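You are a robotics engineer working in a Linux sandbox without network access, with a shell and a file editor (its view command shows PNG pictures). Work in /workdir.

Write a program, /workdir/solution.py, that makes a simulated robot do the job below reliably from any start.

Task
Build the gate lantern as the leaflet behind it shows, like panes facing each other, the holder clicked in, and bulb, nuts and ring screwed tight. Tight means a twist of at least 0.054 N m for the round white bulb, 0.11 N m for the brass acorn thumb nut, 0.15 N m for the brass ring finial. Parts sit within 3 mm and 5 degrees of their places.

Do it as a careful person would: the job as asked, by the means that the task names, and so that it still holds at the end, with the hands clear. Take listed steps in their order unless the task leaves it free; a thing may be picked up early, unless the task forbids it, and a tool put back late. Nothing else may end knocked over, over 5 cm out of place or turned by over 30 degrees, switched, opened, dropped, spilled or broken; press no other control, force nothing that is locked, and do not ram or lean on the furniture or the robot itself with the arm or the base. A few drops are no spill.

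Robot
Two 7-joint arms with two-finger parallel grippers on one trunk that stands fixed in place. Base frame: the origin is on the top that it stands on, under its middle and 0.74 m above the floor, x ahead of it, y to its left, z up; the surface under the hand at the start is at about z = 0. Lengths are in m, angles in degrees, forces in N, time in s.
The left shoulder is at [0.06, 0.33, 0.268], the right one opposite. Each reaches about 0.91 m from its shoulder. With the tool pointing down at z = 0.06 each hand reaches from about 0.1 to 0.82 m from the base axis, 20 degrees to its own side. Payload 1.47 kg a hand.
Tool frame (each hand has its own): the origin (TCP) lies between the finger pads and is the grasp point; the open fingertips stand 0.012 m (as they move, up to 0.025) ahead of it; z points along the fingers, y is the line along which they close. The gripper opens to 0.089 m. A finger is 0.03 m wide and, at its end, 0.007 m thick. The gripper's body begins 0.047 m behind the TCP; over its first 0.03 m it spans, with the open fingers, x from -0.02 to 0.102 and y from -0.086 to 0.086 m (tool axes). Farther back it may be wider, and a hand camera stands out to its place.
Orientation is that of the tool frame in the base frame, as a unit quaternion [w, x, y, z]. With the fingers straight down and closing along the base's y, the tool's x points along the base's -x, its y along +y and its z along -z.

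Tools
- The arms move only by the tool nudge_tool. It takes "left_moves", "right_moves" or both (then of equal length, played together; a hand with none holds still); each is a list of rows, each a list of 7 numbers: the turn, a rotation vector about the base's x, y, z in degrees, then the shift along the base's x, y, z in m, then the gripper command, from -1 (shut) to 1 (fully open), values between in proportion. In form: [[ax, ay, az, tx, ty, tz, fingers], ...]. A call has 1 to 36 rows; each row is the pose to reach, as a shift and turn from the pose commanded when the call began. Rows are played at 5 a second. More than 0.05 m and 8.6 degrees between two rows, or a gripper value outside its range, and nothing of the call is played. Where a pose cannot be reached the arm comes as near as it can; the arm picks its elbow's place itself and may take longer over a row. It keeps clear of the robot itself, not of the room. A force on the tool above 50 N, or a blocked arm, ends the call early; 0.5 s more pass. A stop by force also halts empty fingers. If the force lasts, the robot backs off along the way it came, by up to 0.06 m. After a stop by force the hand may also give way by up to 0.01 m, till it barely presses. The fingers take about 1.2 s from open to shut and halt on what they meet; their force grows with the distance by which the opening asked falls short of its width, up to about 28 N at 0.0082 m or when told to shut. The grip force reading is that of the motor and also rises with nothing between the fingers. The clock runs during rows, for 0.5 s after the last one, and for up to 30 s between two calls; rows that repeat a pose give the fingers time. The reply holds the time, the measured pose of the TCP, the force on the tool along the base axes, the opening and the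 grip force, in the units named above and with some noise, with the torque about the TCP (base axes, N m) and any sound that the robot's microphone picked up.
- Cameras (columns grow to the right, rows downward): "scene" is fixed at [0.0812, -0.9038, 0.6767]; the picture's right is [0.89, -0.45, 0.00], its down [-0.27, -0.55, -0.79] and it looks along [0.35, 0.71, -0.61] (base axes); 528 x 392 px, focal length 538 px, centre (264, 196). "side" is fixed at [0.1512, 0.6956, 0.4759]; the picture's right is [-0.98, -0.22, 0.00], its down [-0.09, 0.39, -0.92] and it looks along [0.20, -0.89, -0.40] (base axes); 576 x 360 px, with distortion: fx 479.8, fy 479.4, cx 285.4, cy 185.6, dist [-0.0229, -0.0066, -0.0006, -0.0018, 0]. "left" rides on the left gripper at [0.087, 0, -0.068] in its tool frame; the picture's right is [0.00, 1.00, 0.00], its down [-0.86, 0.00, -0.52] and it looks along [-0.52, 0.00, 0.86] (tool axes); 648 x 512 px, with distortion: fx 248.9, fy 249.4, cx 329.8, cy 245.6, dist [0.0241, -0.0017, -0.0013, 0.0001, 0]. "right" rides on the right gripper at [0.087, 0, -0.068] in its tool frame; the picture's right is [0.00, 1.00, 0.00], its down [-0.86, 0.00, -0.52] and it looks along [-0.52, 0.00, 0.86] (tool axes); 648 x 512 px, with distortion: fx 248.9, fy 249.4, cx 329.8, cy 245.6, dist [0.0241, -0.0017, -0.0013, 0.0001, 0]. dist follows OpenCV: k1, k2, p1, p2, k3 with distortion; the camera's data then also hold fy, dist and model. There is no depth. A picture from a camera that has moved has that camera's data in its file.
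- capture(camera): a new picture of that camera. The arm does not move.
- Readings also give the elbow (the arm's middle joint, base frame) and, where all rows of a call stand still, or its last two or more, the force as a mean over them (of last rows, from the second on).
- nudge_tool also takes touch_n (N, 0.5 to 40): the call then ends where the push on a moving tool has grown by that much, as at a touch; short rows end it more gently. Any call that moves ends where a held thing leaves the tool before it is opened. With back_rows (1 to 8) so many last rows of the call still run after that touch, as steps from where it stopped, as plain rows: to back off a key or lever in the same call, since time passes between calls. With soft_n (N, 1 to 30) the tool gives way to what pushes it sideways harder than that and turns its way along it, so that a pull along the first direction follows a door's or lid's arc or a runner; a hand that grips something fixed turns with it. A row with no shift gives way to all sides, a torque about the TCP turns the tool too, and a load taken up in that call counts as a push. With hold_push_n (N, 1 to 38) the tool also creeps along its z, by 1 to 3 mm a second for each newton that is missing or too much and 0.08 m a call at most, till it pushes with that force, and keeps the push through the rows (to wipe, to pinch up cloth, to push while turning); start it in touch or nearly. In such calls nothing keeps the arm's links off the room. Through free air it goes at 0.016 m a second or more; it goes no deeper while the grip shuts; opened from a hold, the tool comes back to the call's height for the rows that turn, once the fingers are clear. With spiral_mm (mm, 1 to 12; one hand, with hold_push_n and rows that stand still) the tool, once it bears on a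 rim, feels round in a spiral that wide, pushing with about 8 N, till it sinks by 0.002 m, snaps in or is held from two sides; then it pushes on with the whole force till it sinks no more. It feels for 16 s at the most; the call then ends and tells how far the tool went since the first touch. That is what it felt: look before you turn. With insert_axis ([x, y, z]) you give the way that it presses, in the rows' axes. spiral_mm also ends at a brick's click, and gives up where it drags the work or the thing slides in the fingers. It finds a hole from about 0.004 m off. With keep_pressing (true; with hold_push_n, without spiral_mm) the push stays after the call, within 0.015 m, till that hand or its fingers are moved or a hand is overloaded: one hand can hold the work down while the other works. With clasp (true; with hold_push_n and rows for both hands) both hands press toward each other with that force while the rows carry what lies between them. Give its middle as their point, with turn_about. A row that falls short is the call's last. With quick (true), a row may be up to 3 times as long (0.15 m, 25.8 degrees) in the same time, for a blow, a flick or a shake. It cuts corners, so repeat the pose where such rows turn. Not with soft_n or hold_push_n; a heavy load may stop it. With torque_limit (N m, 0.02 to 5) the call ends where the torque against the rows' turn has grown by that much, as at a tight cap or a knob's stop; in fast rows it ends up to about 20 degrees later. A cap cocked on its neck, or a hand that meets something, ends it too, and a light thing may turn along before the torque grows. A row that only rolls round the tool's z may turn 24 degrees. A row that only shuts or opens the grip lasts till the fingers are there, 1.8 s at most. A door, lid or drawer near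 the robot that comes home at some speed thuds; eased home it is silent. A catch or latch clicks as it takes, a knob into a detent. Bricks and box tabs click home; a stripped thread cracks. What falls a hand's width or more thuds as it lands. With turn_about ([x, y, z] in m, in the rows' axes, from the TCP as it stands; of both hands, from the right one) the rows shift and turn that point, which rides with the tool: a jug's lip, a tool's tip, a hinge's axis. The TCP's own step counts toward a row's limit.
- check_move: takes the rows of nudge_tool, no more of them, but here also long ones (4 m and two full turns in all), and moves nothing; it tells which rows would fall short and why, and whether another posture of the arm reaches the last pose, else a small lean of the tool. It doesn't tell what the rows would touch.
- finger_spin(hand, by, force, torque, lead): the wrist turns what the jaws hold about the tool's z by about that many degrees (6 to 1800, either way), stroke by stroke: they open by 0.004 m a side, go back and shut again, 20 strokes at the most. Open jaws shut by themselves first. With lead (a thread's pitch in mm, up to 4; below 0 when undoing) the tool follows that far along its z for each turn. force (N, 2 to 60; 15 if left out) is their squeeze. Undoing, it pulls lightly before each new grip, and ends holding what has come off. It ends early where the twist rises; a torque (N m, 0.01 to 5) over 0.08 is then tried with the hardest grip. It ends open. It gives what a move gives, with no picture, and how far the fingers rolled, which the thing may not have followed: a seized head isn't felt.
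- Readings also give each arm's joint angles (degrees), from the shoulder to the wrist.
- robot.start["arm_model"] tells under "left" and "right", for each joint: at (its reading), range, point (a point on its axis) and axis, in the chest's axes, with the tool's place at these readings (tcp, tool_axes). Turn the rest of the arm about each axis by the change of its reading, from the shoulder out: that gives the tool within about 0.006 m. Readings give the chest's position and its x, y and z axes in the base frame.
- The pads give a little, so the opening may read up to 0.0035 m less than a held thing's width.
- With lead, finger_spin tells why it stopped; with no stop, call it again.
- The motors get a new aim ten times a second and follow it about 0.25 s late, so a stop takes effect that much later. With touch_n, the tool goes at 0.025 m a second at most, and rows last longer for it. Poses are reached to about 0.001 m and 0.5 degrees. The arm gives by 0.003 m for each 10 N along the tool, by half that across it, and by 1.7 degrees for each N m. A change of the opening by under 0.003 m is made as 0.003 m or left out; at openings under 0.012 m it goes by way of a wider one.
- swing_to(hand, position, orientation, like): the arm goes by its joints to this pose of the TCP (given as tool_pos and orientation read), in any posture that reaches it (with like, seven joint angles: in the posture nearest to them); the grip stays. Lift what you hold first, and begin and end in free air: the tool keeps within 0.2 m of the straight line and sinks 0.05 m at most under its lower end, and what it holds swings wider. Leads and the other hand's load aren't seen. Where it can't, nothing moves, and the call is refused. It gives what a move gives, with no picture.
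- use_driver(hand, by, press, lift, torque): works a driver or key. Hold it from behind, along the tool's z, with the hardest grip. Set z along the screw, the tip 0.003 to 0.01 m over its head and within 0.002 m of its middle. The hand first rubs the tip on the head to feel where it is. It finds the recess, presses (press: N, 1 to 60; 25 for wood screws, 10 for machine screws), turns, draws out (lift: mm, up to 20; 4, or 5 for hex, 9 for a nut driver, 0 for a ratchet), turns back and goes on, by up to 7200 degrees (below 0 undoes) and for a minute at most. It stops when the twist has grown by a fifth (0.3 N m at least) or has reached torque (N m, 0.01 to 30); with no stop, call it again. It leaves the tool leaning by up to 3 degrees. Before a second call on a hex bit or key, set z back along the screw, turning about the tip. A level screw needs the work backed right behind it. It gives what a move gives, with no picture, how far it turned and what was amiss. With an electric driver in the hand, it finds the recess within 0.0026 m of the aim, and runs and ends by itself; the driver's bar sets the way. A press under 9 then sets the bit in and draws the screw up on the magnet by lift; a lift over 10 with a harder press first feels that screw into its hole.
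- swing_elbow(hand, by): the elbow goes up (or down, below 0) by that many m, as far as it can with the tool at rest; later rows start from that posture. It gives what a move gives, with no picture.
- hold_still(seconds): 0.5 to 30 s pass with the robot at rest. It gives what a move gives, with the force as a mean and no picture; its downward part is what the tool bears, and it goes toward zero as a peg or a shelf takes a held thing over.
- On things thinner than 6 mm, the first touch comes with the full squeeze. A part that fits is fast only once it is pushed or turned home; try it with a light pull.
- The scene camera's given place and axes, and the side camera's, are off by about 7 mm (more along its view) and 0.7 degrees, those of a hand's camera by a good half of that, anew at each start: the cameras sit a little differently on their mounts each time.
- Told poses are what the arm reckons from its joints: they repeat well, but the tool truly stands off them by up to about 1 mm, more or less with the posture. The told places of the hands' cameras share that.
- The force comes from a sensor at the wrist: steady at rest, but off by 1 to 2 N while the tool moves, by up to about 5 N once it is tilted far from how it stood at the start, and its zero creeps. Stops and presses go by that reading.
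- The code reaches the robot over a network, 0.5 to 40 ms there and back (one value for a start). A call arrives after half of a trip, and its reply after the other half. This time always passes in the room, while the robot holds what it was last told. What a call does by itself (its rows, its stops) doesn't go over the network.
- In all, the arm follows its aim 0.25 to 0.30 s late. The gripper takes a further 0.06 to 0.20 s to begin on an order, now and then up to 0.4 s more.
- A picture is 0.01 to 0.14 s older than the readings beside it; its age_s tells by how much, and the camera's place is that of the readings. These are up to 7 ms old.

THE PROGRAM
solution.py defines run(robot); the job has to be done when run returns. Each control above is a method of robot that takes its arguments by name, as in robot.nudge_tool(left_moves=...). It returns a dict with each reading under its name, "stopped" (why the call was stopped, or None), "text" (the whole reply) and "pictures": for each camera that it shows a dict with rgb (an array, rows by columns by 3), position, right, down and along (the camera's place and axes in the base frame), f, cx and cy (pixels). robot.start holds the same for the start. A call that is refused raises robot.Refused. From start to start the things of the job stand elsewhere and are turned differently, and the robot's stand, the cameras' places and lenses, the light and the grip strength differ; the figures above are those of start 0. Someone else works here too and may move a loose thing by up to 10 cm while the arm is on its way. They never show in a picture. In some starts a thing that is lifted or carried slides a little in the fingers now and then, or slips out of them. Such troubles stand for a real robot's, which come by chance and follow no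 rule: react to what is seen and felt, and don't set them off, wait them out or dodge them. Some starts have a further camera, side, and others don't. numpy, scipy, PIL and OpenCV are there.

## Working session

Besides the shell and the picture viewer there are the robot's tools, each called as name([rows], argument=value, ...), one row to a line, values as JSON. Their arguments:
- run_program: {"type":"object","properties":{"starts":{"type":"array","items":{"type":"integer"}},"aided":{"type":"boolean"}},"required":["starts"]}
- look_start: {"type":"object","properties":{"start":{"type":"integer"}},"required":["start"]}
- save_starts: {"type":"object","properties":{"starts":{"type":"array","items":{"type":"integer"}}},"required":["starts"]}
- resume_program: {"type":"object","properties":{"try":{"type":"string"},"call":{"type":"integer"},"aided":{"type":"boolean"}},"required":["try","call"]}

Start 0 reads:
time: 0.0
left_tool_pos: [0.3763, 0.1087, 0.3349]
left_orientation: [0.0, -0.001, 1.0, 0.0]
left_wrist_force: [0.0, 0.0, 0.0]
left_moment: [0.0, 0.0, 0.0]
left_opening: 0.0888
left_grasp_force: 0.0
left_joint angles: [60.5, -19.5, -21.2, 117.6, -7.1, 80.8, -138.4]
left_elbow: [0.051, 0.3849, 0.5612]
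right_tool_pos: [0.3202, -0.2242, 0.3639]
right_orientation: [0.001, -0.001, 1.0, 0.001]
right_wrist_force: [0.0, 0.0, 0.0]
right_moment: [0.0, 0.0, 0.0]
right_opening: 0.0888
right_grasp_force: 0.1
right_joint angles: [59.4, -42.7, -23.0, 126.9, -15.4, 93.2, -139.0]
right_elbow: [-0.0051, -0.4811, 0.5161]
chest position: [0.0001, -0.0001, 0.268]
chest axes: [[1.0, 0.0004, 0.0], [-0.0004, 1.0, 0.0], [0.0, 0.0, 1.0]]
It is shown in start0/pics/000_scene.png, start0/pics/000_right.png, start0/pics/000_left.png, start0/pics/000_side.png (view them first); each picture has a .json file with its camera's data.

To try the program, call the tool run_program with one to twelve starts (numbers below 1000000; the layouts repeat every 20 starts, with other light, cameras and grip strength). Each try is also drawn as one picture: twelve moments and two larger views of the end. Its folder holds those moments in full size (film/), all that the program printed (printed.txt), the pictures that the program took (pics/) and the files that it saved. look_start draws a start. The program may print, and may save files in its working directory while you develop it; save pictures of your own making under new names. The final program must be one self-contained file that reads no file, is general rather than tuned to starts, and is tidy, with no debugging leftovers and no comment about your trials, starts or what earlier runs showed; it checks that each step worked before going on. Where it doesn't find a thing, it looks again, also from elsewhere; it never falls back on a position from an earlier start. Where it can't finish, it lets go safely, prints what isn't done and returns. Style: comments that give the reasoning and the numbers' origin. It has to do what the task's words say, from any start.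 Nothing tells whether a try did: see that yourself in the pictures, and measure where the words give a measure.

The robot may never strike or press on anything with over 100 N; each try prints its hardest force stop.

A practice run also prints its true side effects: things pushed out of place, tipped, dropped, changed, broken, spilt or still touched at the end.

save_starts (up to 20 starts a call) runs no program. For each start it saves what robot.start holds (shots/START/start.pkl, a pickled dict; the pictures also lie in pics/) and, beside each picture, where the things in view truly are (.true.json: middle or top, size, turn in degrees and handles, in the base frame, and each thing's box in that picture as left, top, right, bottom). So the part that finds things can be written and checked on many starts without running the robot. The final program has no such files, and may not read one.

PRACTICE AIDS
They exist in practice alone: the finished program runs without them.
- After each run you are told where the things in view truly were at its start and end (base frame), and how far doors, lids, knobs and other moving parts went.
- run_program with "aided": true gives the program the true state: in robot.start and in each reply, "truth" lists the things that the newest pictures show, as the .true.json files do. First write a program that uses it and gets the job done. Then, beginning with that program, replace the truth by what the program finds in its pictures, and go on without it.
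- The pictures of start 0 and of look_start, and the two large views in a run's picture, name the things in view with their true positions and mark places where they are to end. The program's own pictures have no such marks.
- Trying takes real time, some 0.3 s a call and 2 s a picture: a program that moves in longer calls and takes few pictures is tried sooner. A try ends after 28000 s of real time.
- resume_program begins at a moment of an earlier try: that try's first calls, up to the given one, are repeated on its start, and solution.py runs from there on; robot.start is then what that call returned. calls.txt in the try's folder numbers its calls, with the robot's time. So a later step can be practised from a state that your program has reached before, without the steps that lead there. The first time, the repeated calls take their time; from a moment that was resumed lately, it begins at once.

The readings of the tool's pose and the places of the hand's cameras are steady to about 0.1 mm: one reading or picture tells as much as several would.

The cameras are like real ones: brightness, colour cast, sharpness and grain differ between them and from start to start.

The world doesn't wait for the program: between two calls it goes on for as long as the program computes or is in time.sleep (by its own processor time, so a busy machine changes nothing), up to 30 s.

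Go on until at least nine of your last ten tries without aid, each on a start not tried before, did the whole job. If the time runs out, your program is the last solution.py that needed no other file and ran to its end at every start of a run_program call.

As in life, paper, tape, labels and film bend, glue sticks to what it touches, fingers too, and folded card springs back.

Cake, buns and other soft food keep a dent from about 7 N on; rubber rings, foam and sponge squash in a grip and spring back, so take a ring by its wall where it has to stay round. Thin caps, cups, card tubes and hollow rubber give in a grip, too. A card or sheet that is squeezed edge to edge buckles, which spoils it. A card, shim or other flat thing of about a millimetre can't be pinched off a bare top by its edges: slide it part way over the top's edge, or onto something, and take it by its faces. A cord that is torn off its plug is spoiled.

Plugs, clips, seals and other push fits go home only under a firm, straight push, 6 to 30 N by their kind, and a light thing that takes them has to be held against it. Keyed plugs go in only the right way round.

```bash
cd /workdir; ls -laR . | head -60; cat start0/pics/*.json | head -150; nproc; free -g; python3 -c "import numpy, scipy, cv2, PIL; print(numpy.__version__, scipy.__version__, cv2.__version__, PIL.__version__)"
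```

```text
.:
total 16
drwxr-xr-x  4 agent agent 4096 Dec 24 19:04 .
drwxr-xr-x 22 root  root  4096 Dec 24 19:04 ..
drwxr-xr-x  2 agent agent 4096 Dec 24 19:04 pics
drwxr-xr-x  3 agent agent 4096 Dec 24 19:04 start0

./pics:
total 8
drwxr-xr-x 2 agent agent 4096 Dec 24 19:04 .
drwxr-xr-x 4 agent agent 4096 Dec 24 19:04 ..

./start0:
total 12
drwxr-xr-x 3 agent agent 4096 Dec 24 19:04 .
drwxr-xr-x 4 agent agent 4096 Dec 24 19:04 ..
drwxr-xr-x 2 agent agent 4096 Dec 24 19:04 pics

./start0/pics:
total 1640
drwxr-xr-x 2 agent agent   4096 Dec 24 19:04 .
drwxr-xr-x 3 agent agent   4096 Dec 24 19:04 ..
-rw-r--r-- 1 agent agent    275 Jan  1  1970 000_left.json
-rw-r--r-- 1 agent agent 476284 Jan  1  1970 000_left.png
-rw-r--r-- 1 agent agent    274 Jan  1  1970 000_right.json
-rw-r--r-- 1 agent agent 475012 Jan  1  1970 000_right.png
-rw-r--r-- 1 agent agent    199 Jan  1  1970 000_scene.json
-rw-r--r-- 1 agent agent 362114 Jan  1  1970 000_scene.png
-rw-r--r-- 1 agent agent    280 Jan  1  1970 000_side.json
-rw-r--r-- 1 agent agent 332206 Jan  1  1970 000_side.png
{"position": [0.2887, 0.1083, 0.4023], "right": [-0.0011, 1.0, -0.0001], "down": [0.8551, 0.0011, 0.5184], "along": [0.5184, 0.0006, -0.8551], "f": 248.9, "cx": 329.8, "cy": 245.6, "fy": 249.4, "dist": [0.0241, -0.0017, -0.0013, 0.0001, 0], "model": "radial", "age_s": 0.086}{"position": [0.234, -0.2248, 0.4318], "right": [-0.0025, 1.0, 0.0011], "down": [0.8546, 0.0015, 0.5192], "along": [0.5192, 0.0022, -0.8546], "f": 248.9, "cx": 329.8, "cy": 245.6, "fy": 249.4, "dist": [0.0241, -0.0017, -0.0013, 0.0001, 0], "model": "radial", "age_s": 0.082}{"position": [0.0812, -0.9038, 0.6767], "right": [0.8939, -0.4483, 0.0], "down": [-0.2748, -0.5479, -0.7901], "along": [0.3542, 0.7063, -0.6129], "f": 538.5, "cx": 264.0, "cy":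 196.0, "age_s": 0.098}{"position": [0.1512, 0.6956, 0.4759], "right": [-0.9764, -0.2159, 0.0], "down": [-0.0869, 0.3932, -0.9153], "along": [0.1976, -0.8937, -0.4027], "f": 479.8, "cx": 285.4, "cy": 185.6, "fy": 479.4, "dist": [-0.0229, -0.0066, -0.0006, -0.0018, 0], "model": "radial", "age_s": 0.086}2
               total        used        free      shared  buff/cache   available
Mem:               3           0           3           0           0           3
Swap:              0           0           0
2.3.5 1.16.1 4.12.0 12.3.0
```

View /workdir/start0/pics/000_scene.png

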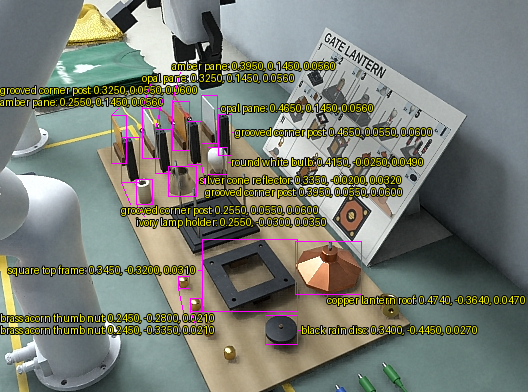

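View /workdir/start0/pics/000_right.png

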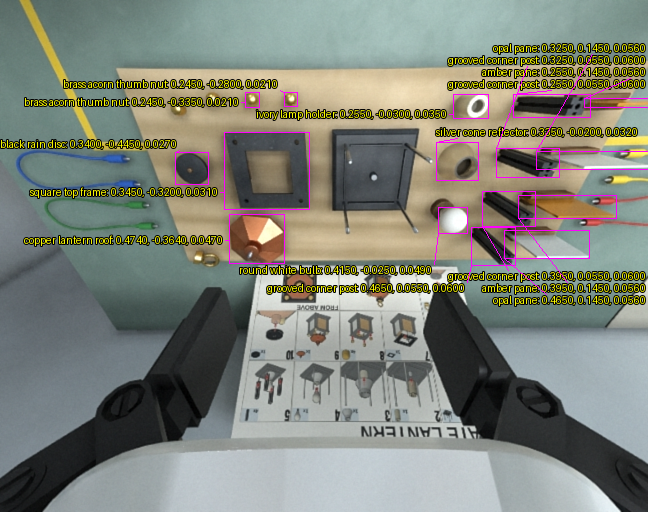

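View /workdir/start0/pics/000_left.png

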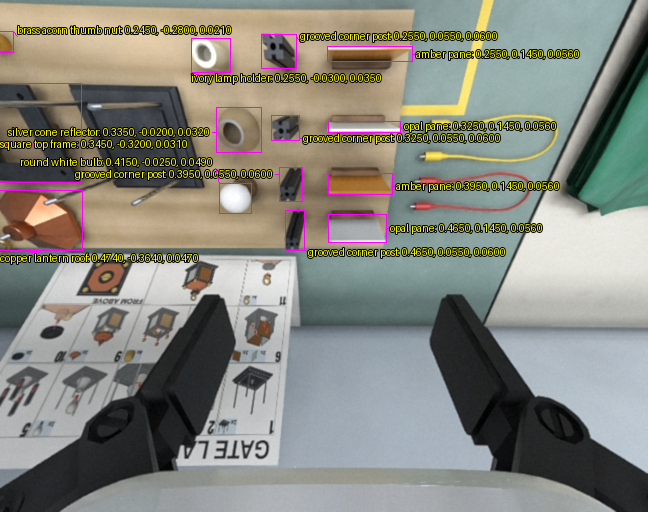

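View /workdir/start0/pics/000_side.png

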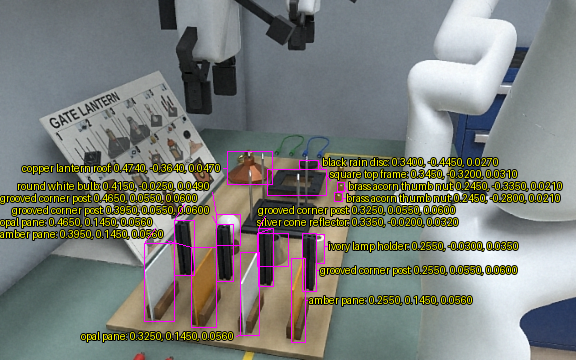

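save_starts(starts=[0,1,2,3,4,5,6,7,8,9,10,11,12,13,14,15,16,17,18,19])

```text
shots/0: start.pkl, pics/000_scene.true.json, pics/000_right.true.json, pics/000_left.true.json, pics/000_side.true.json
shots/1: start.pkl, pics/000_scene.true.json, pics/000_right.true.json, pics/000_left.true.json, pics/000_side.true.json
shots/2: start.pkl, pics/000_scene.true.json, pics/000_right.true.json, pics/000_left.true.json, pics/000_side.true.json
shots/3: start.pkl, pics/000_scene.true.json, pics/000_right.true.json, pics/000_left.true.json, pics/000_side.true.json
shots/4: start.pkl, pics/000_scene.true.json, pics/000_right.true.json, pics/000_left.true.json, pics/000_side.true.json
shots/5: start.pkl, pics/000_scene.true.json, pics/000_right.true.json, pics/000_left.true.json, pics/000_side.true.json
shots/6: start.pkl, pics/000_scene.true.json, pics/000_right.true.json, pics/000_left.true.json, pics/000_side.true.json
shots/7: start.pkl, pics/000_scene.true.json, pics/000_right.true.json, pics/000_left.true.json, pics/000_side.true.json
shots/8: start.pkl, pics/000_scene.true.json, pics/000_right.true.json, pics/000_left.true.json, pics/000_side.true.json
shots/9: start.pkl, pics/000_scene.true.json, pics/000_right.true.json, pics/000_left.true.json, pics/000_side.true.json
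shots/10: start.pkl, pics/000_scene.true.json, pics/000_right.true.json, pics/000_left.true.json, pics/000_side.true.json
shots/11: start.pkl, pics/000_scene.true.json, pics/000_right.true.json, pics/000_left.true.json, pics/000_side.true.json
shots/12: start.pkl, pics/000_scene.true.json, pics/000_right.true.json, pics/000_left.true.json, pics/000_side.true.json
shots/13: start.pkl, pics/000_scene.true.json, pics/000_right.true.json, pics/000_left.true.json, pics/000_side.true.json
shots/14: start.pkl, pics/000_scene.true.json, pics/000_right.true.json, pics/000_left.true.json, pics/000_side.true.json
shots/15: start.pkl, pics/000_scene.true.json, pics/000_right.true.json, pics/000_left.true.json, pics/000_side.true.json
shots/16: start.pkl, pics/000_scene.true.json, pics/000_right.true.json, pics/000_left.true.json, pics/000_side.true.json
shots/17: start.pkl, pics/000_scene.true.json, pics/000_right.true.json, pics/000_left.true.json, pics/000_side.true.json
shots/18: start.pkl, pics/000_scene.true.json, pics/000_right.true.json, pics/000_left.true.json, pics/000_side.true.json
shots/19: start.pkl, pics/000_scene.true.json, pics/000_right.true.json, pics/000_left.true.json, pics/000_side.true.json
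```

```bash
cd /workdir; ls shots/0/pics shots/1/pics; python3 - <<'E'
import json,pickle
for c in ['right','left']:
    d=json.load(open(f'shots/0/pics/000_{c}.true.json'))
    print(type(d))
    for t in (d if isinstance(d,list) else d.items()): print(t)
s=pickle.load(open('shots/0/start.pkl','rb'))
for k,v in s.items():
    if k!='pictures': print(k,v)
print(s['pictures'].keys(), s['pictures']['left'].keys())
E
```

```text
shots/0/pics:
000_left.json
000_left.png
000_left.true.json
000_right.json
000_right.png
000_right.true.json
000_scene.json
000_scene.png
000_scene.true.json
000_side.json
000_side.png
000_side.true.json

shots/1/pics:
000_left.json
000_left.png
000_left.true.json
000_right.json
000_right.png
000_right.true.json
000_scene.json
000_scene.png
000_scene.true.json
000_side.json
000_side.png
000_side.true.json
<class 'dict'>
('time_s', 0.0)
('things', [{'name': 'silver cone reflector', 'centre': [0.335, -0.02, 0.032], 'size': [0.059, 0.059, 0.04], 'yaw': -90.0, 'tilt': 0, 'foot_top_z': [0.012, 0.052], 'box': [436, 142, 478, 180]}, {'name': 'grooved corner post', 'centre': [0.255, 0.055, 0.06], 'size': [0.018, 0.018, 0.095], 'yaw': -90.0, 'tilt': 0, 'foot_top_z': [0.012, 0.107], 'box': [513, 94, 590, 117]}, {'name': 'amber pane', 'centre': [0.255, 0.145, 0.056], 'size': [0.079, 0.003, 0.088], 'yaw': -90.0, 'tilt': 0, 'foot_top_z': [0.012, 0.1], 'box': [584, 98, 676, 107]}, {'name': 'grooved corner post', 'centre': [0.325, 0.055, 0.06], 'size': [0.018, 0.018, 0.095], 'yaw': -90.0, 'tilt': 0, 'foot_top_z': [0.012, 0.107], 'box': [496, 148, 559, 177]}, {'name': 'opal pane', 'centre': [0.325, 0.145, 0.056], 'size': [0.079, 0.003, 0.088], 'yaw': -90.0, 'tilt': 0, 'foot_top_z': [0.012, 0.1], 'box': [536, 151, 649, 169]}, {'name': 'grooved corner post', 'centre':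 [0.395, 0.055, 0.06], 'size': [0.018, 0.018, 0.095], 'yaw': -90.0, 'tilt': 0, 'foot_top_z': [0.012, 0.107], 'box': [482, 191, 535, 226]}, {'name': 'amber pane', 'centre': [0.395, 0.145, 0.056], 'size': [0.079, 0.003, 0.088], 'yaw': -90.0, 'tilt': 0, 'foot_top_z': [0.012, 0.1], 'box': [518, 195, 616, 218]}, {'name': 'grooved corner post', 'centre': [0.465, 0.055, 0.06], 'size': [0.018, 0.018, 0.095], 'yaw': -90.0, 'tilt': 0, 'foot_top_z': [0.012, 0.107], 'box': [471, 227, 515, 265]}, {'name': 'opal pane', 'centre': [0.465, 0.145, 0.056], 'size': [0.079, 0.003, 0.088], 'yaw': -90.0, 'tilt': 0, 'foot_top_z': [0.012, 0.1], 'box': [504, 230, 589, 258]}, {'name': 'square top frame', 'centre': [0.345, -0.32, 0.031], 'size': [0.118, 0.118, 0.006], 'yaw': -90.0, 'tilt': 0, 'foot_top_z': [0.028, 0.034], 'box': [224, 132, 309, 209]}, {'name': 'copper lantern roof', 'centre': [0.474, -0.364, 0.047], 'size': [0.1, 0.1, 0.069], 'yaw': -96.0, 'tilt': 0, 'foot_top_z': [0.012, 0.081], 'box': [229, 214, 284, 263]}, {'name': 'black rain disc', 'centre': [0.34, -0.445, 0.027], 'size': [0.048, 0.048, 0.01], 'yaw': -90.0, 'tilt': 0, 'foot_top_z': [0.022, 0.032], 'box': [175, 152, 208, 184]}, {'name': 'ivory lamp holder', 'centre': [0.255, -0.03, 0.035], 'size': [0.026, 0.026, 0.045], 'yaw': -90.0, 'tilt': 0, 'foot_top_z': [0.012, 0.057], 'box': [453, 94, 488, 118]}, {'name': 'round white bulb', 'centre': [0.415, -0.025, 0.049], 'size': [0.041, 0.041, 0.074], 'yaw': -90.0, 'tilt': 0, 'foot_top_z': [0.012, 0.086], 'box': [438, 207, 467, 233]}, {'name': 'brass acorn thumb nut', 'centre': [0.245, -0.28, 0.021], 'size': [0.017, 0.017, 0.017], 'yaw': -90.0, 'tilt': 0, 'foot_top_z': [0.012, 0.029], 'box': [284, 92, 297, 106]}, {'name': 'brass acorn thumb nut', 'centre': [0.245, -0.335, 0.021], 'size':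 [0.017, 0.017, 0.017], 'yaw': -90.0, 'tilt': 0, 'foot_top_z': [0.012, 0.029], 'box': [245, 92, 259, 107]}])
<class 'dict'>
('time_s', 0.0)
('things', [{'name': 'silver cone reflector', 'centre': [0.335, -0.02, 0.032], 'size': [0.059, 0.059, 0.04], 'yaw': -90.0, 'tilt': 0, 'foot_top_z': [0.012, 0.052], 'box': [216, 107, 261, 152]}, {'name': 'grooved corner post', 'centre': [0.255, 0.055, 0.06], 'size': [0.018, 0.018, 0.095], 'yaw': -90.0, 'tilt': 0, 'foot_top_z': [0.012, 0.107], 'box': [261, 34, 296, 68]}, {'name': 'amber pane', 'centre': [0.255, 0.145, 0.056], 'size': [0.079, 0.003, 0.088], 'yaw': -90.0, 'tilt': 0, 'foot_top_z': [0.012, 0.1], 'box': [327, 46, 412, 61]}, {'name': 'grooved corner post', 'centre': [0.325, 0.055, 0.06], 'size': [0.018, 0.018, 0.095], 'yaw': -90.0, 'tilt': 0, 'foot_top_z': [0.012, 0.107], 'box': [271, 115, 299, 140]}, {'name': 'opal pane', 'centre': [0.325, 0.145, 0.056], 'size': [0.079, 0.003, 0.088], 'yaw': -90.0, 'tilt': 0, 'foot_top_z': [0.012, 0.1], 'box': [328, 121, 400, 132]}, {'name': 'grooved corner post', 'centre': [0.395, 0.055, 0.06], 'size': [0.018, 0.018, 0.095], 'yaw': -90.0, 'tilt': 0, 'foot_top_z': [0.012, 0.107], 'box': [279, 167, 302, 201]}, {'name': 'amber pane', 'centre': [0.395, 0.145, 0.056], 'size': [0.079, 0.003, 0.088], 'yaw': -90.0, 'tilt': 0, 'foot_top_z': [0.012, 0.1], 'box': [328, 173, 392, 194]}, {'name': 'grooved corner post', 'centre': [0.465, 0.055, 0.06], 'size': [0.018, 0.018, 0.095], 'yaw': -90.0, 'tilt': 0, 'foot_top_z': [0.012, 0.107], 'box': [285, 210, 304, 250]}, {'name': 'opal pane', 'centre': [0.465, 0.145, 0.056], 'size': [0.079, 0.003, 0.088], 'yaw': -90.0, 'tilt': 0, 'foot_top_z': [0.012, 0.1], 'box': [328, 214, 386, 242]}, {'name': 'square top frame', 'centre': [0.345, -0.32, 0.031], 'size': [0.118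, 0.118, 0.006], 'yaw': -90.0, 'tilt': 0, 'foot_top_z': [0.028, 0.034], 'box': [-16, 83, 81, 182]}, {'name': 'copper lantern roof', 'centre': [0.474, -0.364, 0.047], 'size': [0.1, 0.1, 0.069], 'yaw': -96.0, 'tilt': 0, 'foot_top_z': [0.012, 0.081], 'box': [-4, 190, 82, 250]}, {'name': 'black rain disc', 'centre': [0.34, -0.445, 0.027], 'size': [0.048, 0.048, 0.01], 'yaw': -90.0, 'tilt': 0, 'foot_top_z': [0.022, 0.032]}, {'name': 'ivory lamp holder', 'centre': [0.255, -0.03, 0.035], 'size': [0.026, 0.026, 0.045], 'yaw': -90.0, 'tilt': 0, 'foot_top_z': [0.012, 0.057], 'box': [191, 38, 230, 72]}, {'name': 'round white bulb', 'centre': [0.415, -0.025, 0.049], 'size': [0.041, 0.041, 0.074], 'yaw': -90.0, 'tilt': 0, 'foot_top_z': [0.012, 0.086], 'box': [219, 183, 251, 213]}, {'name': 'brass acorn thumb nut', 'centre': [0.245, -0.28, 0.021], 'size': [0.017, 0.017, 0.017], 'yaw': -90.0, 'tilt': 0, 'foot_top_z': [0.012, 0.029], 'box': [-18, 31, 13, 52]}, {'name': 'brass acorn thumb nut', 'centre': [0.245, -0.335, 0.021], 'size': [0.017, 0.017, 0.017], 'yaw': -90.0, 'tilt': 0, 'foot_top_z': [0.012, 0.029]}])
stopped None
text time: 0.0
left_tool_pos: [0.3763, 0.1087, 0.3349]
left_orientation: [0.0, -0.001, 1.0, 0.0]
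left_wrist_force: [0.0, 0.0, 0.0]
left_moment: [0.0, 0.0, 0.0]
left_opening: 0.0888
left_grasp_force: 0.0
left_joint angles: [60.5, -19.5, -21.2, 117.6, -7.1, 80.8, -138.4]
left_elbow: [0.051, 0.3849, 0.5612]
right_tool_pos: [0.3202, -0.2242, 0.3639]
right_orientation: [0.001, -0.001, 1.0, 0.001]
right_wrist_force: [0.0, 0.0, 0.0]
right_moment: [0.0, 0.0, 0.0]
right_opening: 0.0888
right_grasp_force: 0.1
right_joint angles: [59.4, -42.7, -23.0, 126.9, -15.4, 93.2, -139.0]
right_elbow: [-0.0051, -0.4811, 0.5161]
chest position: [0.0001, -0.0001, 0.268]
chest axes: [[1.0, 0.0004, 0.0], [-0.0004, 1.0, 0.0], [0.0, 0.0, 1.0]]
time 0.0
left_tool_pos [0.3763, 0.1087, 0.3349]
left_orientation [0.0, -0.001, 1.0, 0.0]
left_wrist_force [0.0, 0.0, 0.0]
left_moment [0.0, 0.0, 0.0]
left_opening 0.0888
left_grasp_force 0.0
left_joint angles [60.5, -19.5, -21.2, 117.6, -7.1, 80.8, -138.4]
left_elbow [0.051, 0.3849, 0.5612]
right_tool_pos [0.3202, -0.2242, 0.3639]
right_orientation [0.001, -0.001, 1.0, 0.001]
right_wrist_force [0.0, 0.0, 0.0]
right_moment [0.0, 0.0, 0.0]
right_opening 0.0888
right_grasp_force 0.1
right_joint angles [59.4, -42.7, -23.0, 126.9, -15.4, 93.2, -139.0]
right_elbow [-0.0051, -0.4811, 0.5161]
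chest position [0.0001, -0.0001, 0.268]
chest axes [[1.0, 0.0004, 0.0], [-0.0004, 1.0, 0.0], [0.0, 0.0, 1.0]]
arm_model {'left': {'at': [60.54, -19.55, -21.21, 117.57, -7.06, 80.78, -138.36], 'range': [[-175.0, 175.0], [-116.0, 118.0], [-175.0, 175.0], [-3.0, 181.0], [-175.0, 175.0], [-95.0, 178.0], [-175.0, 175.0]], 'point': [[0.06, 0.33, 0.0], [0.06, 0.33, 0.0], [0.0118, 0.4154, 0.2762], [0.051, 0.3845, 0.2925], [0.3194, 0.1591, 0.3138], [0.3194, 0.1591, 0.3138], [0.3763, 0.1086, 0.2168]], 'axis': [[0.0, 0.0, -1.0], [0.8707, 0.4918, 0.0], [0.1645, -0.2913, -0.9424], [0.6441, 0.7553, -0.121], [-0.7384, 0.6552, 0.1596], [0.6638, 0.7479, 0.0002], [-0.0006, 0.0002, 1.0]], 'slides': [False, False, False, False, False, False, False], 'tcp': [0.3764, 0.1086, 0.067], 'tool_axes': [[-1.0, -0.0008, -0.0006], [-0.0008, 1.0, -0.0002], [0.0006, -0.0002, -1.0]]}, 'right': {'at': [59.36, -42.69, -23.02, 126.88, -15.42, 93.23, -139.02], 'range': [[-175.0, 175.0], [-116.0, 118.0], [-175.0, 175.0], [-3.0, 181.0], [-175.0, 175.0], [-95.0, 178.0], [-175.0, 175.0]], 'point': [[0.06, -0.33, 0.0], [0.06, -0.33, 0.0], [-0.0412, -0.5009, 0.2154], [-0.0055, -0.4808, 0.2482], [0.2624, -0.2744, 0.3427], [0.2624, -0.2744, 0.3427], [0.3199, -0.2244, 0.2458]], 'axis': [[0.0, 0.0, 1.0], [-0.8604, 0.5096, 0.0], [-0.3455, -0.5834, 0.735], [-0.6454, 0.7163, 0.2651], [0.7523, 0.6563, 0.0581], [-0.6574, 0.7536, -0.0003], [0.0015, 0.001, -1.0]], 'slides': [False, False, False, False, False, False, False], 'tcp': [0.3201, -0.2242, 0.096], 'tool_axes': [[-1.0, -0.0022, -0.0015], [-0.0022, 1.0, 0.001], [0.0015, 0.001, -1.0]]}}
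dict_keys(['scene', 'right', 'left', 'side']) dict_keys(['position', 'right', 'down', 'along', 'f', 'cx', 'cy', 'fy', 'dist', 'model', 'age_s', 'rgb'])
```

```bash
cd /workdir; python3 - <<'E'
import json,pickle,glob,os
import numpy as np, cv2
for s in range(20):
    th={}
    for f in glob.glob(f'shots/{s}/pics/*.true.json'):
        for t in json.load(open(f))['things']:
            th[(t['name'],tuple(t['centre']))]=t
    st=pickle.load(open(f'shots/{s}/start.pkl','rb'))
    print('---',s,list(st['pictures']),st['left_tool_pos'],st['right_tool_pos'],st['chest position'], st['pictures']['left']['f'],st['pictures']['left']['rgb'].shape)
    if s<4:
      for k in sorted(th): t=th[k]; print('  ',t['name'],t['centre'],t['size'],t['yaw'],t['foot_top_z'], {a:b for a,b in t.items() if a not in('name','centre','size','yaw','foot_top_z','box','tilt')})
ims=[]
for s in range(20):
    st=pickle.load(open(f'shots/{s}/start.pkl','rb'))
    ims.append(cv2.resize(st['pictures']['scene']['rgb'][:,:,::-1],(400,300)))
os.makedirs('v',exist_ok=True)
cv2.imwrite('v/scenes.png',np.vstack([np.hstack(ims[i*5:i*5+5]) for i in range(4)]))
E
```

```text
--- 0 ['scene', 'right', 'left', 'side'] [0.3763, 0.1087, 0.3349] [0.3202, -0.2242, 0.3639] [0.0001, -0.0001, 0.268] 248.9 (512, 648, 3)
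   amber pane [0.255, 0.145, 0.056] [0.079, 0.003, 0.088] -90.0 [0.012, 0.1] {}
   amber pane [0.395, 0.145, 0.056] [0.079, 0.003, 0.088] -90.0 [0.012, 0.1] {}
   black rain disc [0.34, -0.445, 0.027] [0.048, 0.048, 0.01] -90.0 [0.022, 0.032] {}
   brass acorn thumb nut [0.245, -0.335, 0.021] [0.017, 0.017, 0.017] -90.0 [0.012, 0.029] {}
   brass acorn thumb nut [0.245, -0.28, 0.021] [0.017, 0.017, 0.017] -90.0 [0.012, 0.029] {}
   copper lantern roof [0.474, -0.364, 0.047] [0.1, 0.1, 0.069] -96.0 [0.012, 0.081] {}
   grooved corner post [0.255, 0.055, 0.06] [0.018, 0.018, 0.095] -90.0 [0.012, 0.107] {}
   grooved corner post [0.325, 0.055, 0.06] [0.018, 0.018, 0.095] -90.0 [0.012, 0.107] {}
   grooved corner post [0.395, 0.055, 0.06] [0.018, 0.018, 0.095] -90.0 [0.012, 0.107] {}
   grooved corner post [0.465, 0.055, 0.06] [0.018, 0.018, 0.095] -90.0 [0.012, 0.107] {}
   ivory lamp holder [0.255, -0.03, 0.035] [0.026, 0.026, 0.045] -90.0 [0.012, 0.057] {}
   opal pane [0.325, 0.145, 0.056] [0.079, 0.003, 0.088] -90.0 [0.012, 0.1] {}
   opal pane [0.465, 0.145, 0.056] [0.079, 0.003, 0.088] -90.0 [0.012, 0.1] {}
   round white bulb [0.415, -0.025, 0.049] [0.041, 0.041, 0.074] -90.0 [0.012, 0.086] {}
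   silver cone reflector [0.335, -0.02, 0.032] [0.059, 0.059, 0.04] -90.0 [0.012, 0.052] {}
   square top frame [0.345, -0.32, 0.031] [0.118, 0.118, 0.006] -90.0 [0.028, 0.034] {}
--- 1 ['scene', 'right', 'left', 'side'] [0.422, 0.2859, 0.2822] [0.3856, -0.0714, 0.3502] [0.0, 0.0001, 0.268] 248.9 (512, 648, 3)
   amber pane [0.205, 0.245, 0.056] [0.079, 0.003, 0.088] -90.0 [0.012, 0.1] {}
   amber pane [0.345, 0.245, 0.056] [0.079, 0.003, 0.088] -90.0 [0.012, 0.1] {}
   black rain disc [0.29, -0.345, 0.027] [0.048, 0.048, 0.01] -90.0 [0.022, 0.032] {}
   brass acorn thumb nut [0.183, -0.216, 0.021] [0.017, 0.017, 0.017] 86.0 [0.012, 0.029] {}
   brass acorn thumb nut [0.195, -0.18, 0.021] [0.017, 0.017, 0.017] -90.0 [0.012, 0.029] {}
   copper lantern roof [0.42, -0.22, 0.047] [0.1, 0.1, 0.069] -90.0 [0.012, 0.081] {}
   grooved corner post [0.205, 0.155, 0.06] [0.018, 0.018, 0.095] -90.0 [0.012, 0.107] {}
   grooved corner post [0.275, 0.155, 0.06] [0.018, 0.018, 0.095] -90.0 [0.012, 0.107] {}
   grooved corner post [0.345, 0.155, 0.06] [0.018, 0.018, 0.095] -90.0 [0.012, 0.107] {}
   grooved corner post [0.415, 0.155, 0.06] [0.018, 0.018, 0.095] -90.0 [0.012, 0.107] {}
   ivory lamp holder [0.205, 0.07, 0.035] [0.026, 0.026, 0.045] -90.0 [0.012, 0.057] {}
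   opal pane [0.275, 0.245, 0.056] [0.079, 0.003, 0.088] -90.0 [0.012, 0.1] {}
   opal pane [0.415, 0.245, 0.056] [0.079, 0.003, 0.088] -90.0 [0.012, 0.1] {}
   round white bulb [0.365, 0.075, 0.049] [0.041, 0.041, 0.074] -90.0 [0.012, 0.086] {}
   silver cone reflector [0.285, 0.08, 0.032] [0.059, 0.059, 0.04] -90.0 [0.012, 0.052] {}
   square top frame [0.295, -0.22, 0.031] [0.118, 0.118, 0.006] -90.0 [0.028, 0.034] {}
--- 2 ['scene', 'right', 'left', 'side'] [0.3868, 0.0605, 0.3324] [0.3892, -0.251, 0.2768] [-0.0002, -0.0002, 0.2678] 248.9 (512, 648, 3)
   amber pane [0.205, 0.145, 0.056] [0.079, 0.003, 0.088] -90.0 [0.012, 0.1] {}
   amber pane [0.345, 0.145, 0.056] [0.079, 0.003, 0.088] -90.0 [0.012, 0.1] {}
   black rain disc [0.29, -0.445, 0.027] [0.048, 0.048, 0.01] -90.0 [0.022, 0.032] {}
   brass acorn thumb nut [0.195, -0.335, 0.021] [0.017, 0.017, 0.017] -90.0 [0.012, 0.029] {}
   brass acorn thumb nut [0.195, -0.28, 0.021] [0.017, 0.017, 0.017] -90.0 [0.012, 0.029] {}
   copper lantern roof [0.42, -0.32, 0.047] [0.1, 0.1, 0.069] -90.0 [0.012, 0.081] {}
   grooved corner post [0.205, 0.055, 0.06] [0.018, 0.018, 0.095] -90.0 [0.012, 0.107] {}
   grooved corner post [0.275, 0.055, 0.06] [0.018, 0.018, 0.095] -90.0 [0.012, 0.107] {}
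   grooved corner post [0.345, 0.055, 0.06] [0.018, 0.018, 0.095] -90.0 [0.012, 0.107] {}
   grooved corner post [0.415, 0.055, 0.06] [0.018, 0.018, 0.095] -90.0 [0.012, 0.107] {}
   ivory lamp holder [0.205, -0.03, 0.035] [0.026, 0.026, 0.045] -90.0 [0.012, 0.057] {}
   opal pane [0.275, 0.145, 0.056] [0.079, 0.003, 0.088] -90.0 [0.012, 0.1] {}
   opal pane [0.415, 0.145, 0.056] [0.079, 0.003, 0.088] -90.0 [0.012, 0.1] {}
   round white bulb [0.365, -0.025, 0.049] [0.041, 0.041, 0.074] -90.0 [0.012, 0.086] {}
   silver cone reflector [0.285, -0.02, 0.032] [0.059, 0.059, 0.04] -90.0 [0.012, 0.052] {}
   square top frame [0.295, -0.32, 0.031] [0.118, 0.118, 0.006] -90.0 [0.028, 0.034] {}
--- 3 ['scene', 'right', 'left', 'side'] [0.45, 0.1089, 0.2551] [0.3919, -0.2463, 0.3409] [-0.0001, 0.0, 0.2681] 248.9 (512, 648, 3)
   amber pane [0.255, 0.145, 0.056] [0.079, 0.003, 0.088] -90.0 [0.012, 0.1] {}
   amber pane [0.395, 0.145, 0.056] [0.079, 0.003, 0.088] -90.0 [0.012, 0.1] {}
   black rain disc [0.34, -0.445, 0.027] [0.048, 0.048, 0.01] -90.0 [0.022, 0.032] {}
   brass acorn thumb nut [0.237, -0.26, 0.021] [0.017, 0.017, 0.017] -147.0 [0.012, 0.029] {}
   brass acorn thumb nut [0.245, -0.335, 0.021] [0.017, 0.017, 0.017] -90.0 [0.012, 0.029] {}
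   copper lantern roof [0.47, -0.32, 0.047] [0.1, 0.1, 0.069] -90.0 [0.012, 0.081] {}
   grooved corner post [0.255, 0.055, 0.06] [0.018, 0.018, 0.095] -90.0 [0.012, 0.107] {}
   grooved corner post [0.325, 0.055, 0.06] [0.018, 0.018, 0.095] -90.0 [0.012, 0.107] {}
   grooved corner post [0.395, 0.055, 0.06] [0.018, 0.018, 0.095] -90.0 [0.012, 0.107] {}
   grooved corner post [0.465, 0.055, 0.06] [0.018, 0.018, 0.095] -90.0 [0.012, 0.107] {}
   ivory lamp holder [0.255, -0.03, 0.035] [0.026, 0.026, 0.045] -90.0 [0.012, 0.057] {}
   opal pane [0.325, 0.145, 0.056] [0.079, 0.003, 0.088] -90.0 [0.012, 0.1] {}
   opal pane [0.465, 0.145, 0.056] [0.079, 0.003, 0.088] -90.0 [0.012, 0.1] {}
   round white bulb [0.415, -0.025, 0.049] [0.041, 0.041, 0.074] -90.0 [0.012, 0.086] {}
   silver cone reflector [0.487, -0.117, 0.032] [0.059, 0.059, 0.04] 151.0 [0.012, 0.052] {}
   square top frame [0.345, -0.32, 0.031] [0.118, 0.118, 0.006] -90.0 [0.028, 0.034] {}
--- 4 ['scene', 'right', 'left', 'side'] [0.3869, 0.2531, 0.3261] [0.5274, -0.0842, 0.3581] [-0.0, -0.0002, 0.268] 248.9 (512, 648, 3)
--- 5 ['scene', 'right', 'left', 'side'] [0.4073, 0.2188, 0.2651] [0.3644, -0.1438, 0.3261] [0.0002, 0.0, 0.2682] 248.9 (512, 648, 3)
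--- 6 ['scene', 'right', 'left', 'side'] [0.4357, 0.155, 0.2637] [0.3718, -0.1224, 0.3298] [0.0001, -0.0002, 0.2679] 248.9 (512, 648, 3)
--- 7 ['scene', 'right', 'left', 'side'] [0.457, 0.4146, 0.3266] [0.4613, 0.0328, 0.3297] [-0.0001, -0.0, 0.268] 248.9 (512, 648, 3)
--- 8 ['scene', 'right', 'left', 'side'] [0.4133, 0.5208, 0.2815] [0.4903, 0.0191, 0.2796] [0.0, 0.0003, 0.2681] 248.9 (512, 648, 3)
--- 9 ['scene', 'right', 'left', 'side'] [0.3802, 0.2637, 0.3528] [0.386, -0.0665, 0.34] [-0.0001, -0.0, 0.2678] 248.9 (512, 648, 3)
--- 10 ['scene', 'right', 'left', 'side'] [0.3867, 0.2526, 0.3365] [0.4502, -0.1071, 0.2676] [-0.0001, 0.0001, 0.268] 248.9 (512, 648, 3)
--- 11 ['scene', 'right', 'left', 'side'] [0.424, 0.1854, 0.2867] [0.3782, -0.1018, 0.3627] [-0.0001, -0.0001, 0.268] 248.9 (512, 648, 3)
--- 12 ['scene', 'right', 'left', 'side'] [0.3763, 0.1092, 0.338] [0.4118, -0.2109, 0.2889] [-0.0, -0.0001, 0.2681] 248.9 (512, 648, 3)
--- 13 ['scene', 'right', 'left', 'side'] [0.4325, 0.3163, 0.2814] [0.3836, -0.0768, 0.2889] [0.0, -0.0, 0.2679] 248.9 (512, 648, 3)
--- 14 ['scene', 'right', 'left', 'side'] [0.3963, 0.4121, 0.3588] [0.4623, -0.0171, 0.3341] [-0.0001, 0.0, 0.268] 248.9 (512, 648, 3)
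--- 15 ['scene', 'right', 'left', 'side'] [0.4083, 0.4212, 0.2983] [0.5068, -0.0201, 0.2884] [0.0, 0.0001, 0.2681] 248.9 (512, 648, 3)
--- 16 ['scene', 'right', 'left', 'side'] [0.4076, 0.219, 0.3172] [0.4857, -0.0937, 0.313] [-0.0, 0.0002, 0.2678] 248.9 (512, 648, 3)
--- 17 ['scene', 'right', 'left', 'side'] [0.3881, 0.0556, 0.3291] [0.3912, -0.246, 0.2732] [-0.0, 0.0001, 0.268] 248.9 (512, 648, 3)
--- 18 ['scene', 'right', 'left', 'side'] [0.4059, 0.2941, 0.3582] [0.4616, -0.0316, 0.2662] [-0.0001, 0.0, 0.2681] 248.9 (512, 648, 3)
--- 19 ['scene', 'right', 'left', 'side'] [0.4283, 0.1736, 0.2543] [0.4314, -0.1679, 0.2933] [0.0, -0.0001, 0.2681] 248.9 (512, 648, 3)
```

View /workdir/v/scenes.png

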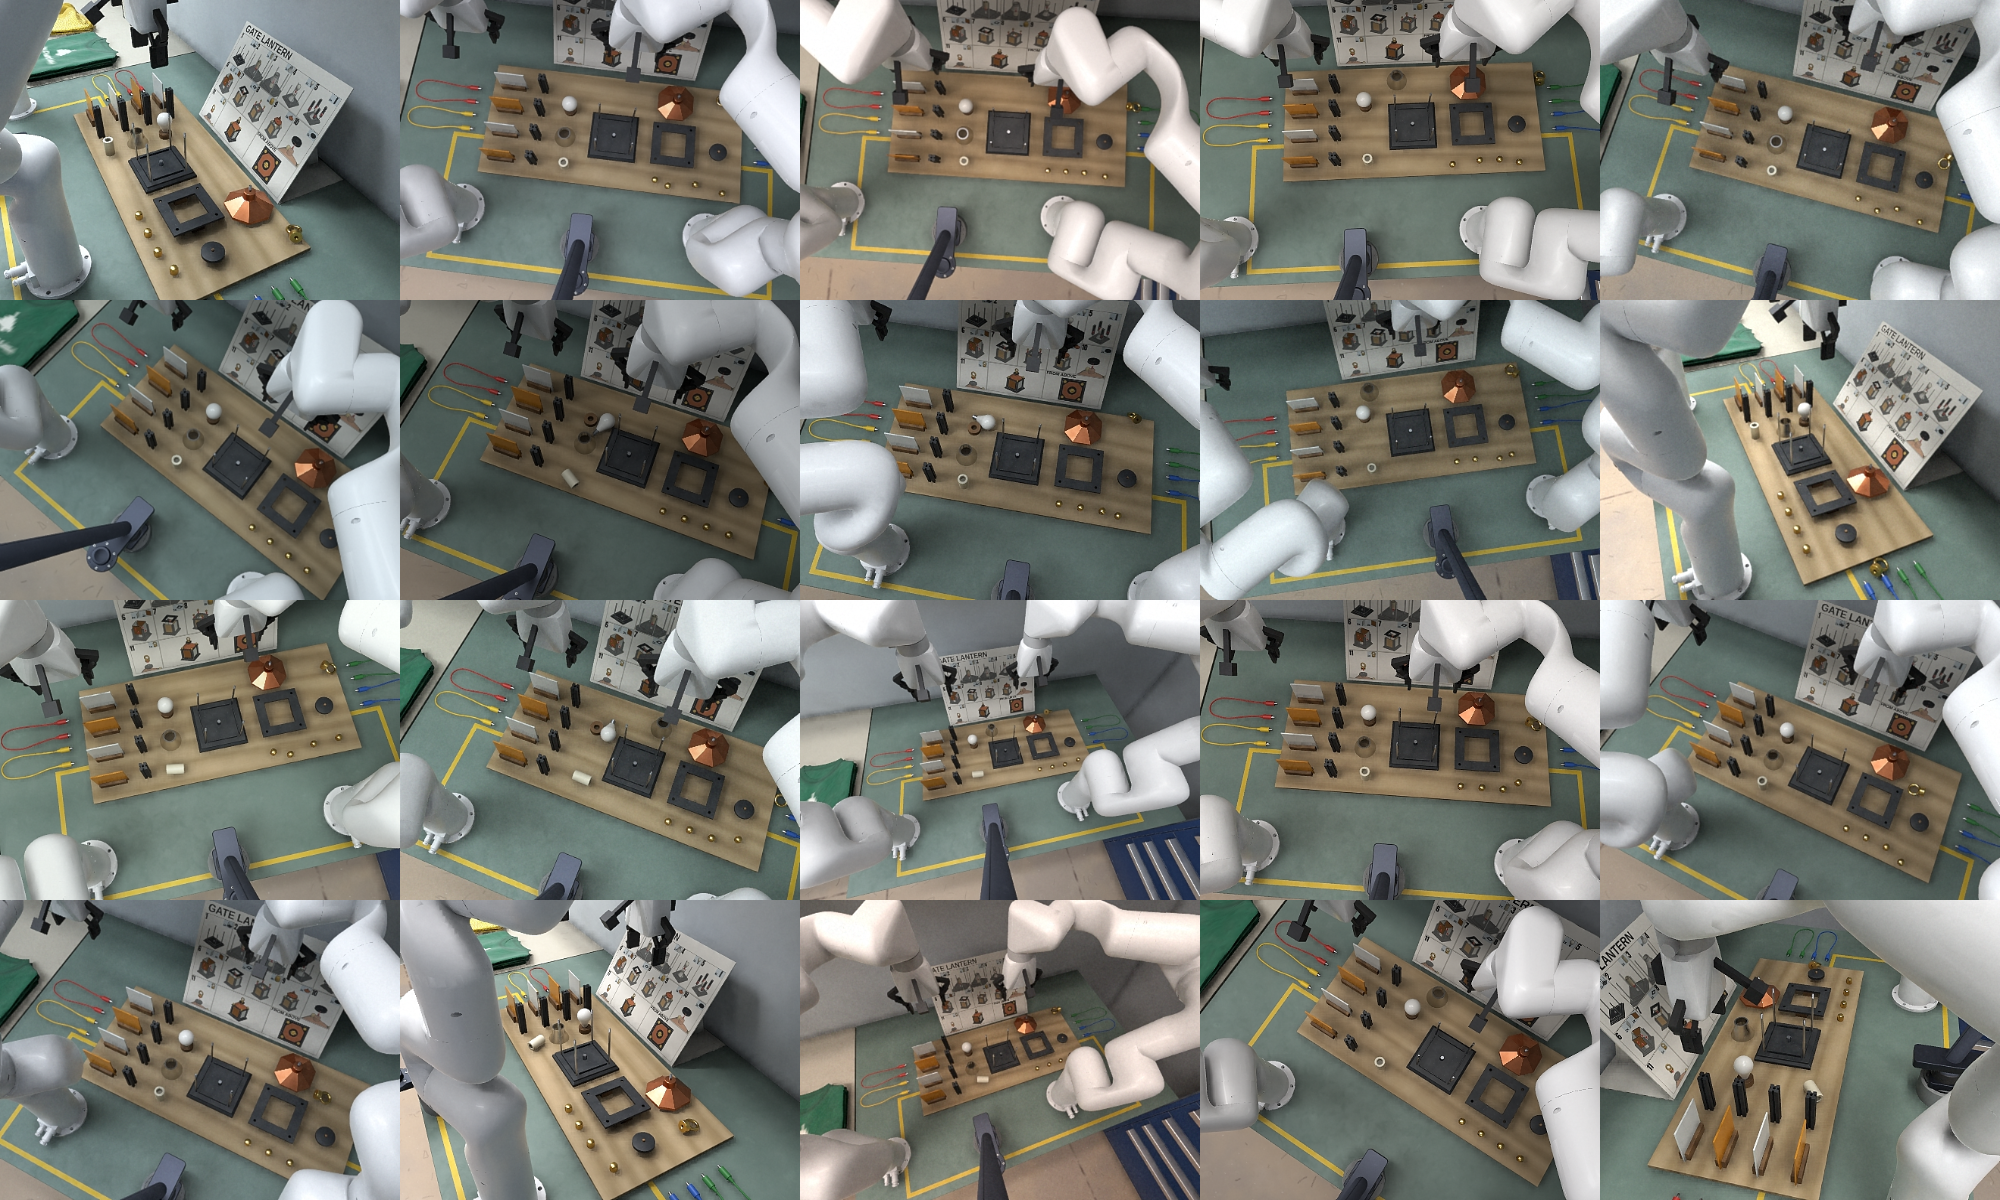

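```bash
cd /workdir; python3 - <<'E'
import json,pickle,glob,os
import numpy as np, cv2
ref=None
for s in range(20):
    th={}
    for f in glob.glob(f'shots/{s}/pics/*.true.json'):
        for t in json.load(open(f))['things']:
            th[(t['name'],tuple(t['centre']))]=t
    fr=[t for t in th.values() if t['name']=='square top frame'][0]
    o=np.array(fr['centre'])-[0.345,-0.32,0.031]
    print('---',s,'offset',o.round(3),fr['yaw'],len(th))
    if s==0: 
        ref={(t['name'],tuple(np.round(t['centre'],3))) for t in th.values()}
        ref|={('copper lantern roof',(0.47,-0.32,0.047))}
    for k in sorted(th):
        t=th[k]; c=tuple(np.round(np.array(t['centre'])-o,3))
        if (t['name'],c) not in ref or t['yaw']!=-90: print('  ',t['name'],np.array(c),t['size'],t['yaw'],t['tilt'],t['foot_top_z'],{a:b for a,b in t.items() if a not in('name','centre','size','yaw','foot_top_z','box','tilt')})
E
```

```text
--- 0 offset [0. 0. 0.] -90.0 16
   copper lantern roof [ 0.474 -0.364  0.047] [0.1, 0.1, 0.069] -96.0 0 [0.012, 0.081] {}
--- 1 offset [-0.05  0.1   0.  ] -90.0 16
   brass acorn thumb nut [ 0.233 -0.316  0.021] [0.017, 0.017, 0.017] 86.0 0 [0.012, 0.029] {}
--- 2 offset [-0.05  0.    0.  ] -90.0 16
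--- 3 offset [0. 0. 0.] -90.0 16
   brass acorn thumb nut [ 0.237 -0.26   0.021] [0.017, 0.017, 0.017] -147.0 0 [0.012, 0.029] {}
   silver cone reflector [ 0.487 -0.117  0.032] [0.059, 0.059, 0.04] 151.0 0 [0.012, 0.052] {}
--- 4 offset [0.  0.1 0. ] -90.0 16
   brass acorn thumb nut [ 0.226 -0.338  0.021] [0.017, 0.017, 0.017] -76.0 0 [0.012, 0.029] {}
--- 5 offset [-0.05  0.05  0.  ] -90.0 16
--- 6 offset [0.   0.05 0.  ] -90.0 16
   ivory lamp holder [ 0.241 -0.037  0.025] [0.026, 0.026, 0.045] 148.0 90 [0.008, 0.042] {}
   round white bulb [ 0.408 -0.063  0.028] [0.041, 0.041, 0.074] -133.0 73 [-0.01, 0.066] {}
   silver cone reflector [ 0.347 -0.035  0.032] [0.059, 0.059, 0.04] 178.0 0 [0.012, 0.052] {}
--- 7 offset [0.  0.2 0. ] -90.0 16
   round white bulb [ 0.44  -0.045  0.028] [0.041, 0.041, 0.074] 26.0 73 [-0.007, 0.062] {}
--- 8 offset [-0.05  0.2   0.  ] -90.0 16
   silver cone reflector [ 0.491 -0.048  0.032] [0.059, 0.059, 0.04] -13.0 0 [0.012, 0.052] {}
--- 9 offset [0.  0.1 0. ] -90.0 16
   silver cone reflector [ 0.347 -0.04   0.032] [0.059, 0.059, 0.04] -76.0 0 [0.012, 0.052] {}
--- 10 offset [0.  0.1 0. ] -90.0 16
   brass acorn thumb nut [ 0.23  -0.322  0.021] [0.017, 0.017, 0.017] -176.0 0 [0.012, 0.029] {}
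   ivory lamp holder [ 0.253 -0.018  0.025] [0.026, 0.026, 0.045] -179.0 90 [0.012, 0.038] {}
--- 11 offset [0.  0.1 0. ] -90.0 16
   ivory lamp holder [ 0.27  -0.042  0.025] [0.026, 0.026, 0.045] 178.0 90 [0.01, 0.04] {}
   round white bulb [ 0.42  -0.06   0.028] [0.041, 0.041, 0.074] 21.0 73 [-0.004, 0.06] {}
   silver cone reflector [ 0.48  -0.187  0.032] [0.059, 0.059, 0.04] -130.0 0 [0.012, 0.052] {}
--- 12 offset [-0.05  0.05  0.  ] -90.0 16
   ivory lamp holder [ 0.272 -0.024  0.025] [0.026, 0.026, 0.045] 175.0 90 [0.012, 0.038] {}
   silver cone reflector [ 0.473 -0.116  0.032] [0.059, 0.059, 0.04] -79.0 0 [0.012, 0.052] {}
--- 13 offset [0.  0.1 0. ] -90.0 16
--- 14 offset [0.  0.2 0. ] -90.0 16
--- 15 offset [-0.05  0.15  0.  ] -90.0 16
--- 16 offset [0.  0.1 0. ] -90.0 16
   copper lantern roof [ 0.474 -0.35   0.047] [0.1, 0.1, 0.069] 95.0 0 [0.012, 0.081] {}
   ivory lamp holder [ 0.266 -0.025  0.025] [0.026, 0.026, 0.045] 86.0 90 [0.012, 0.038] {}
--- 17 offset [-0.05  0.    0.  ] -90.0 16
   ivory lamp holder [ 0.271 -0.05   0.025] [0.026, 0.026, 0.045] 169.0 90 [0.012, 0.038] {}
--- 18 offset [0.   0.15 0.  ] -90.0 16
   silver cone reflector [ 0.488 -0.059  0.032] [0.059, 0.059, 0.04] -178.0 0 [0.012, 0.052] {}
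--- 19 offset [0.  0.1 0. ] -90.0 16
   ivory lamp holder [ 0.265 -0.021  0.025] [0.026, 0.026, 0.045] -159.0 90 [0.012, 0.038] {}
   silver cone reflector [ 0.471 -0.173  0.032] [0.059, 0.059, 0.04] -167.0 0 [0.012, 0.052] {}
```

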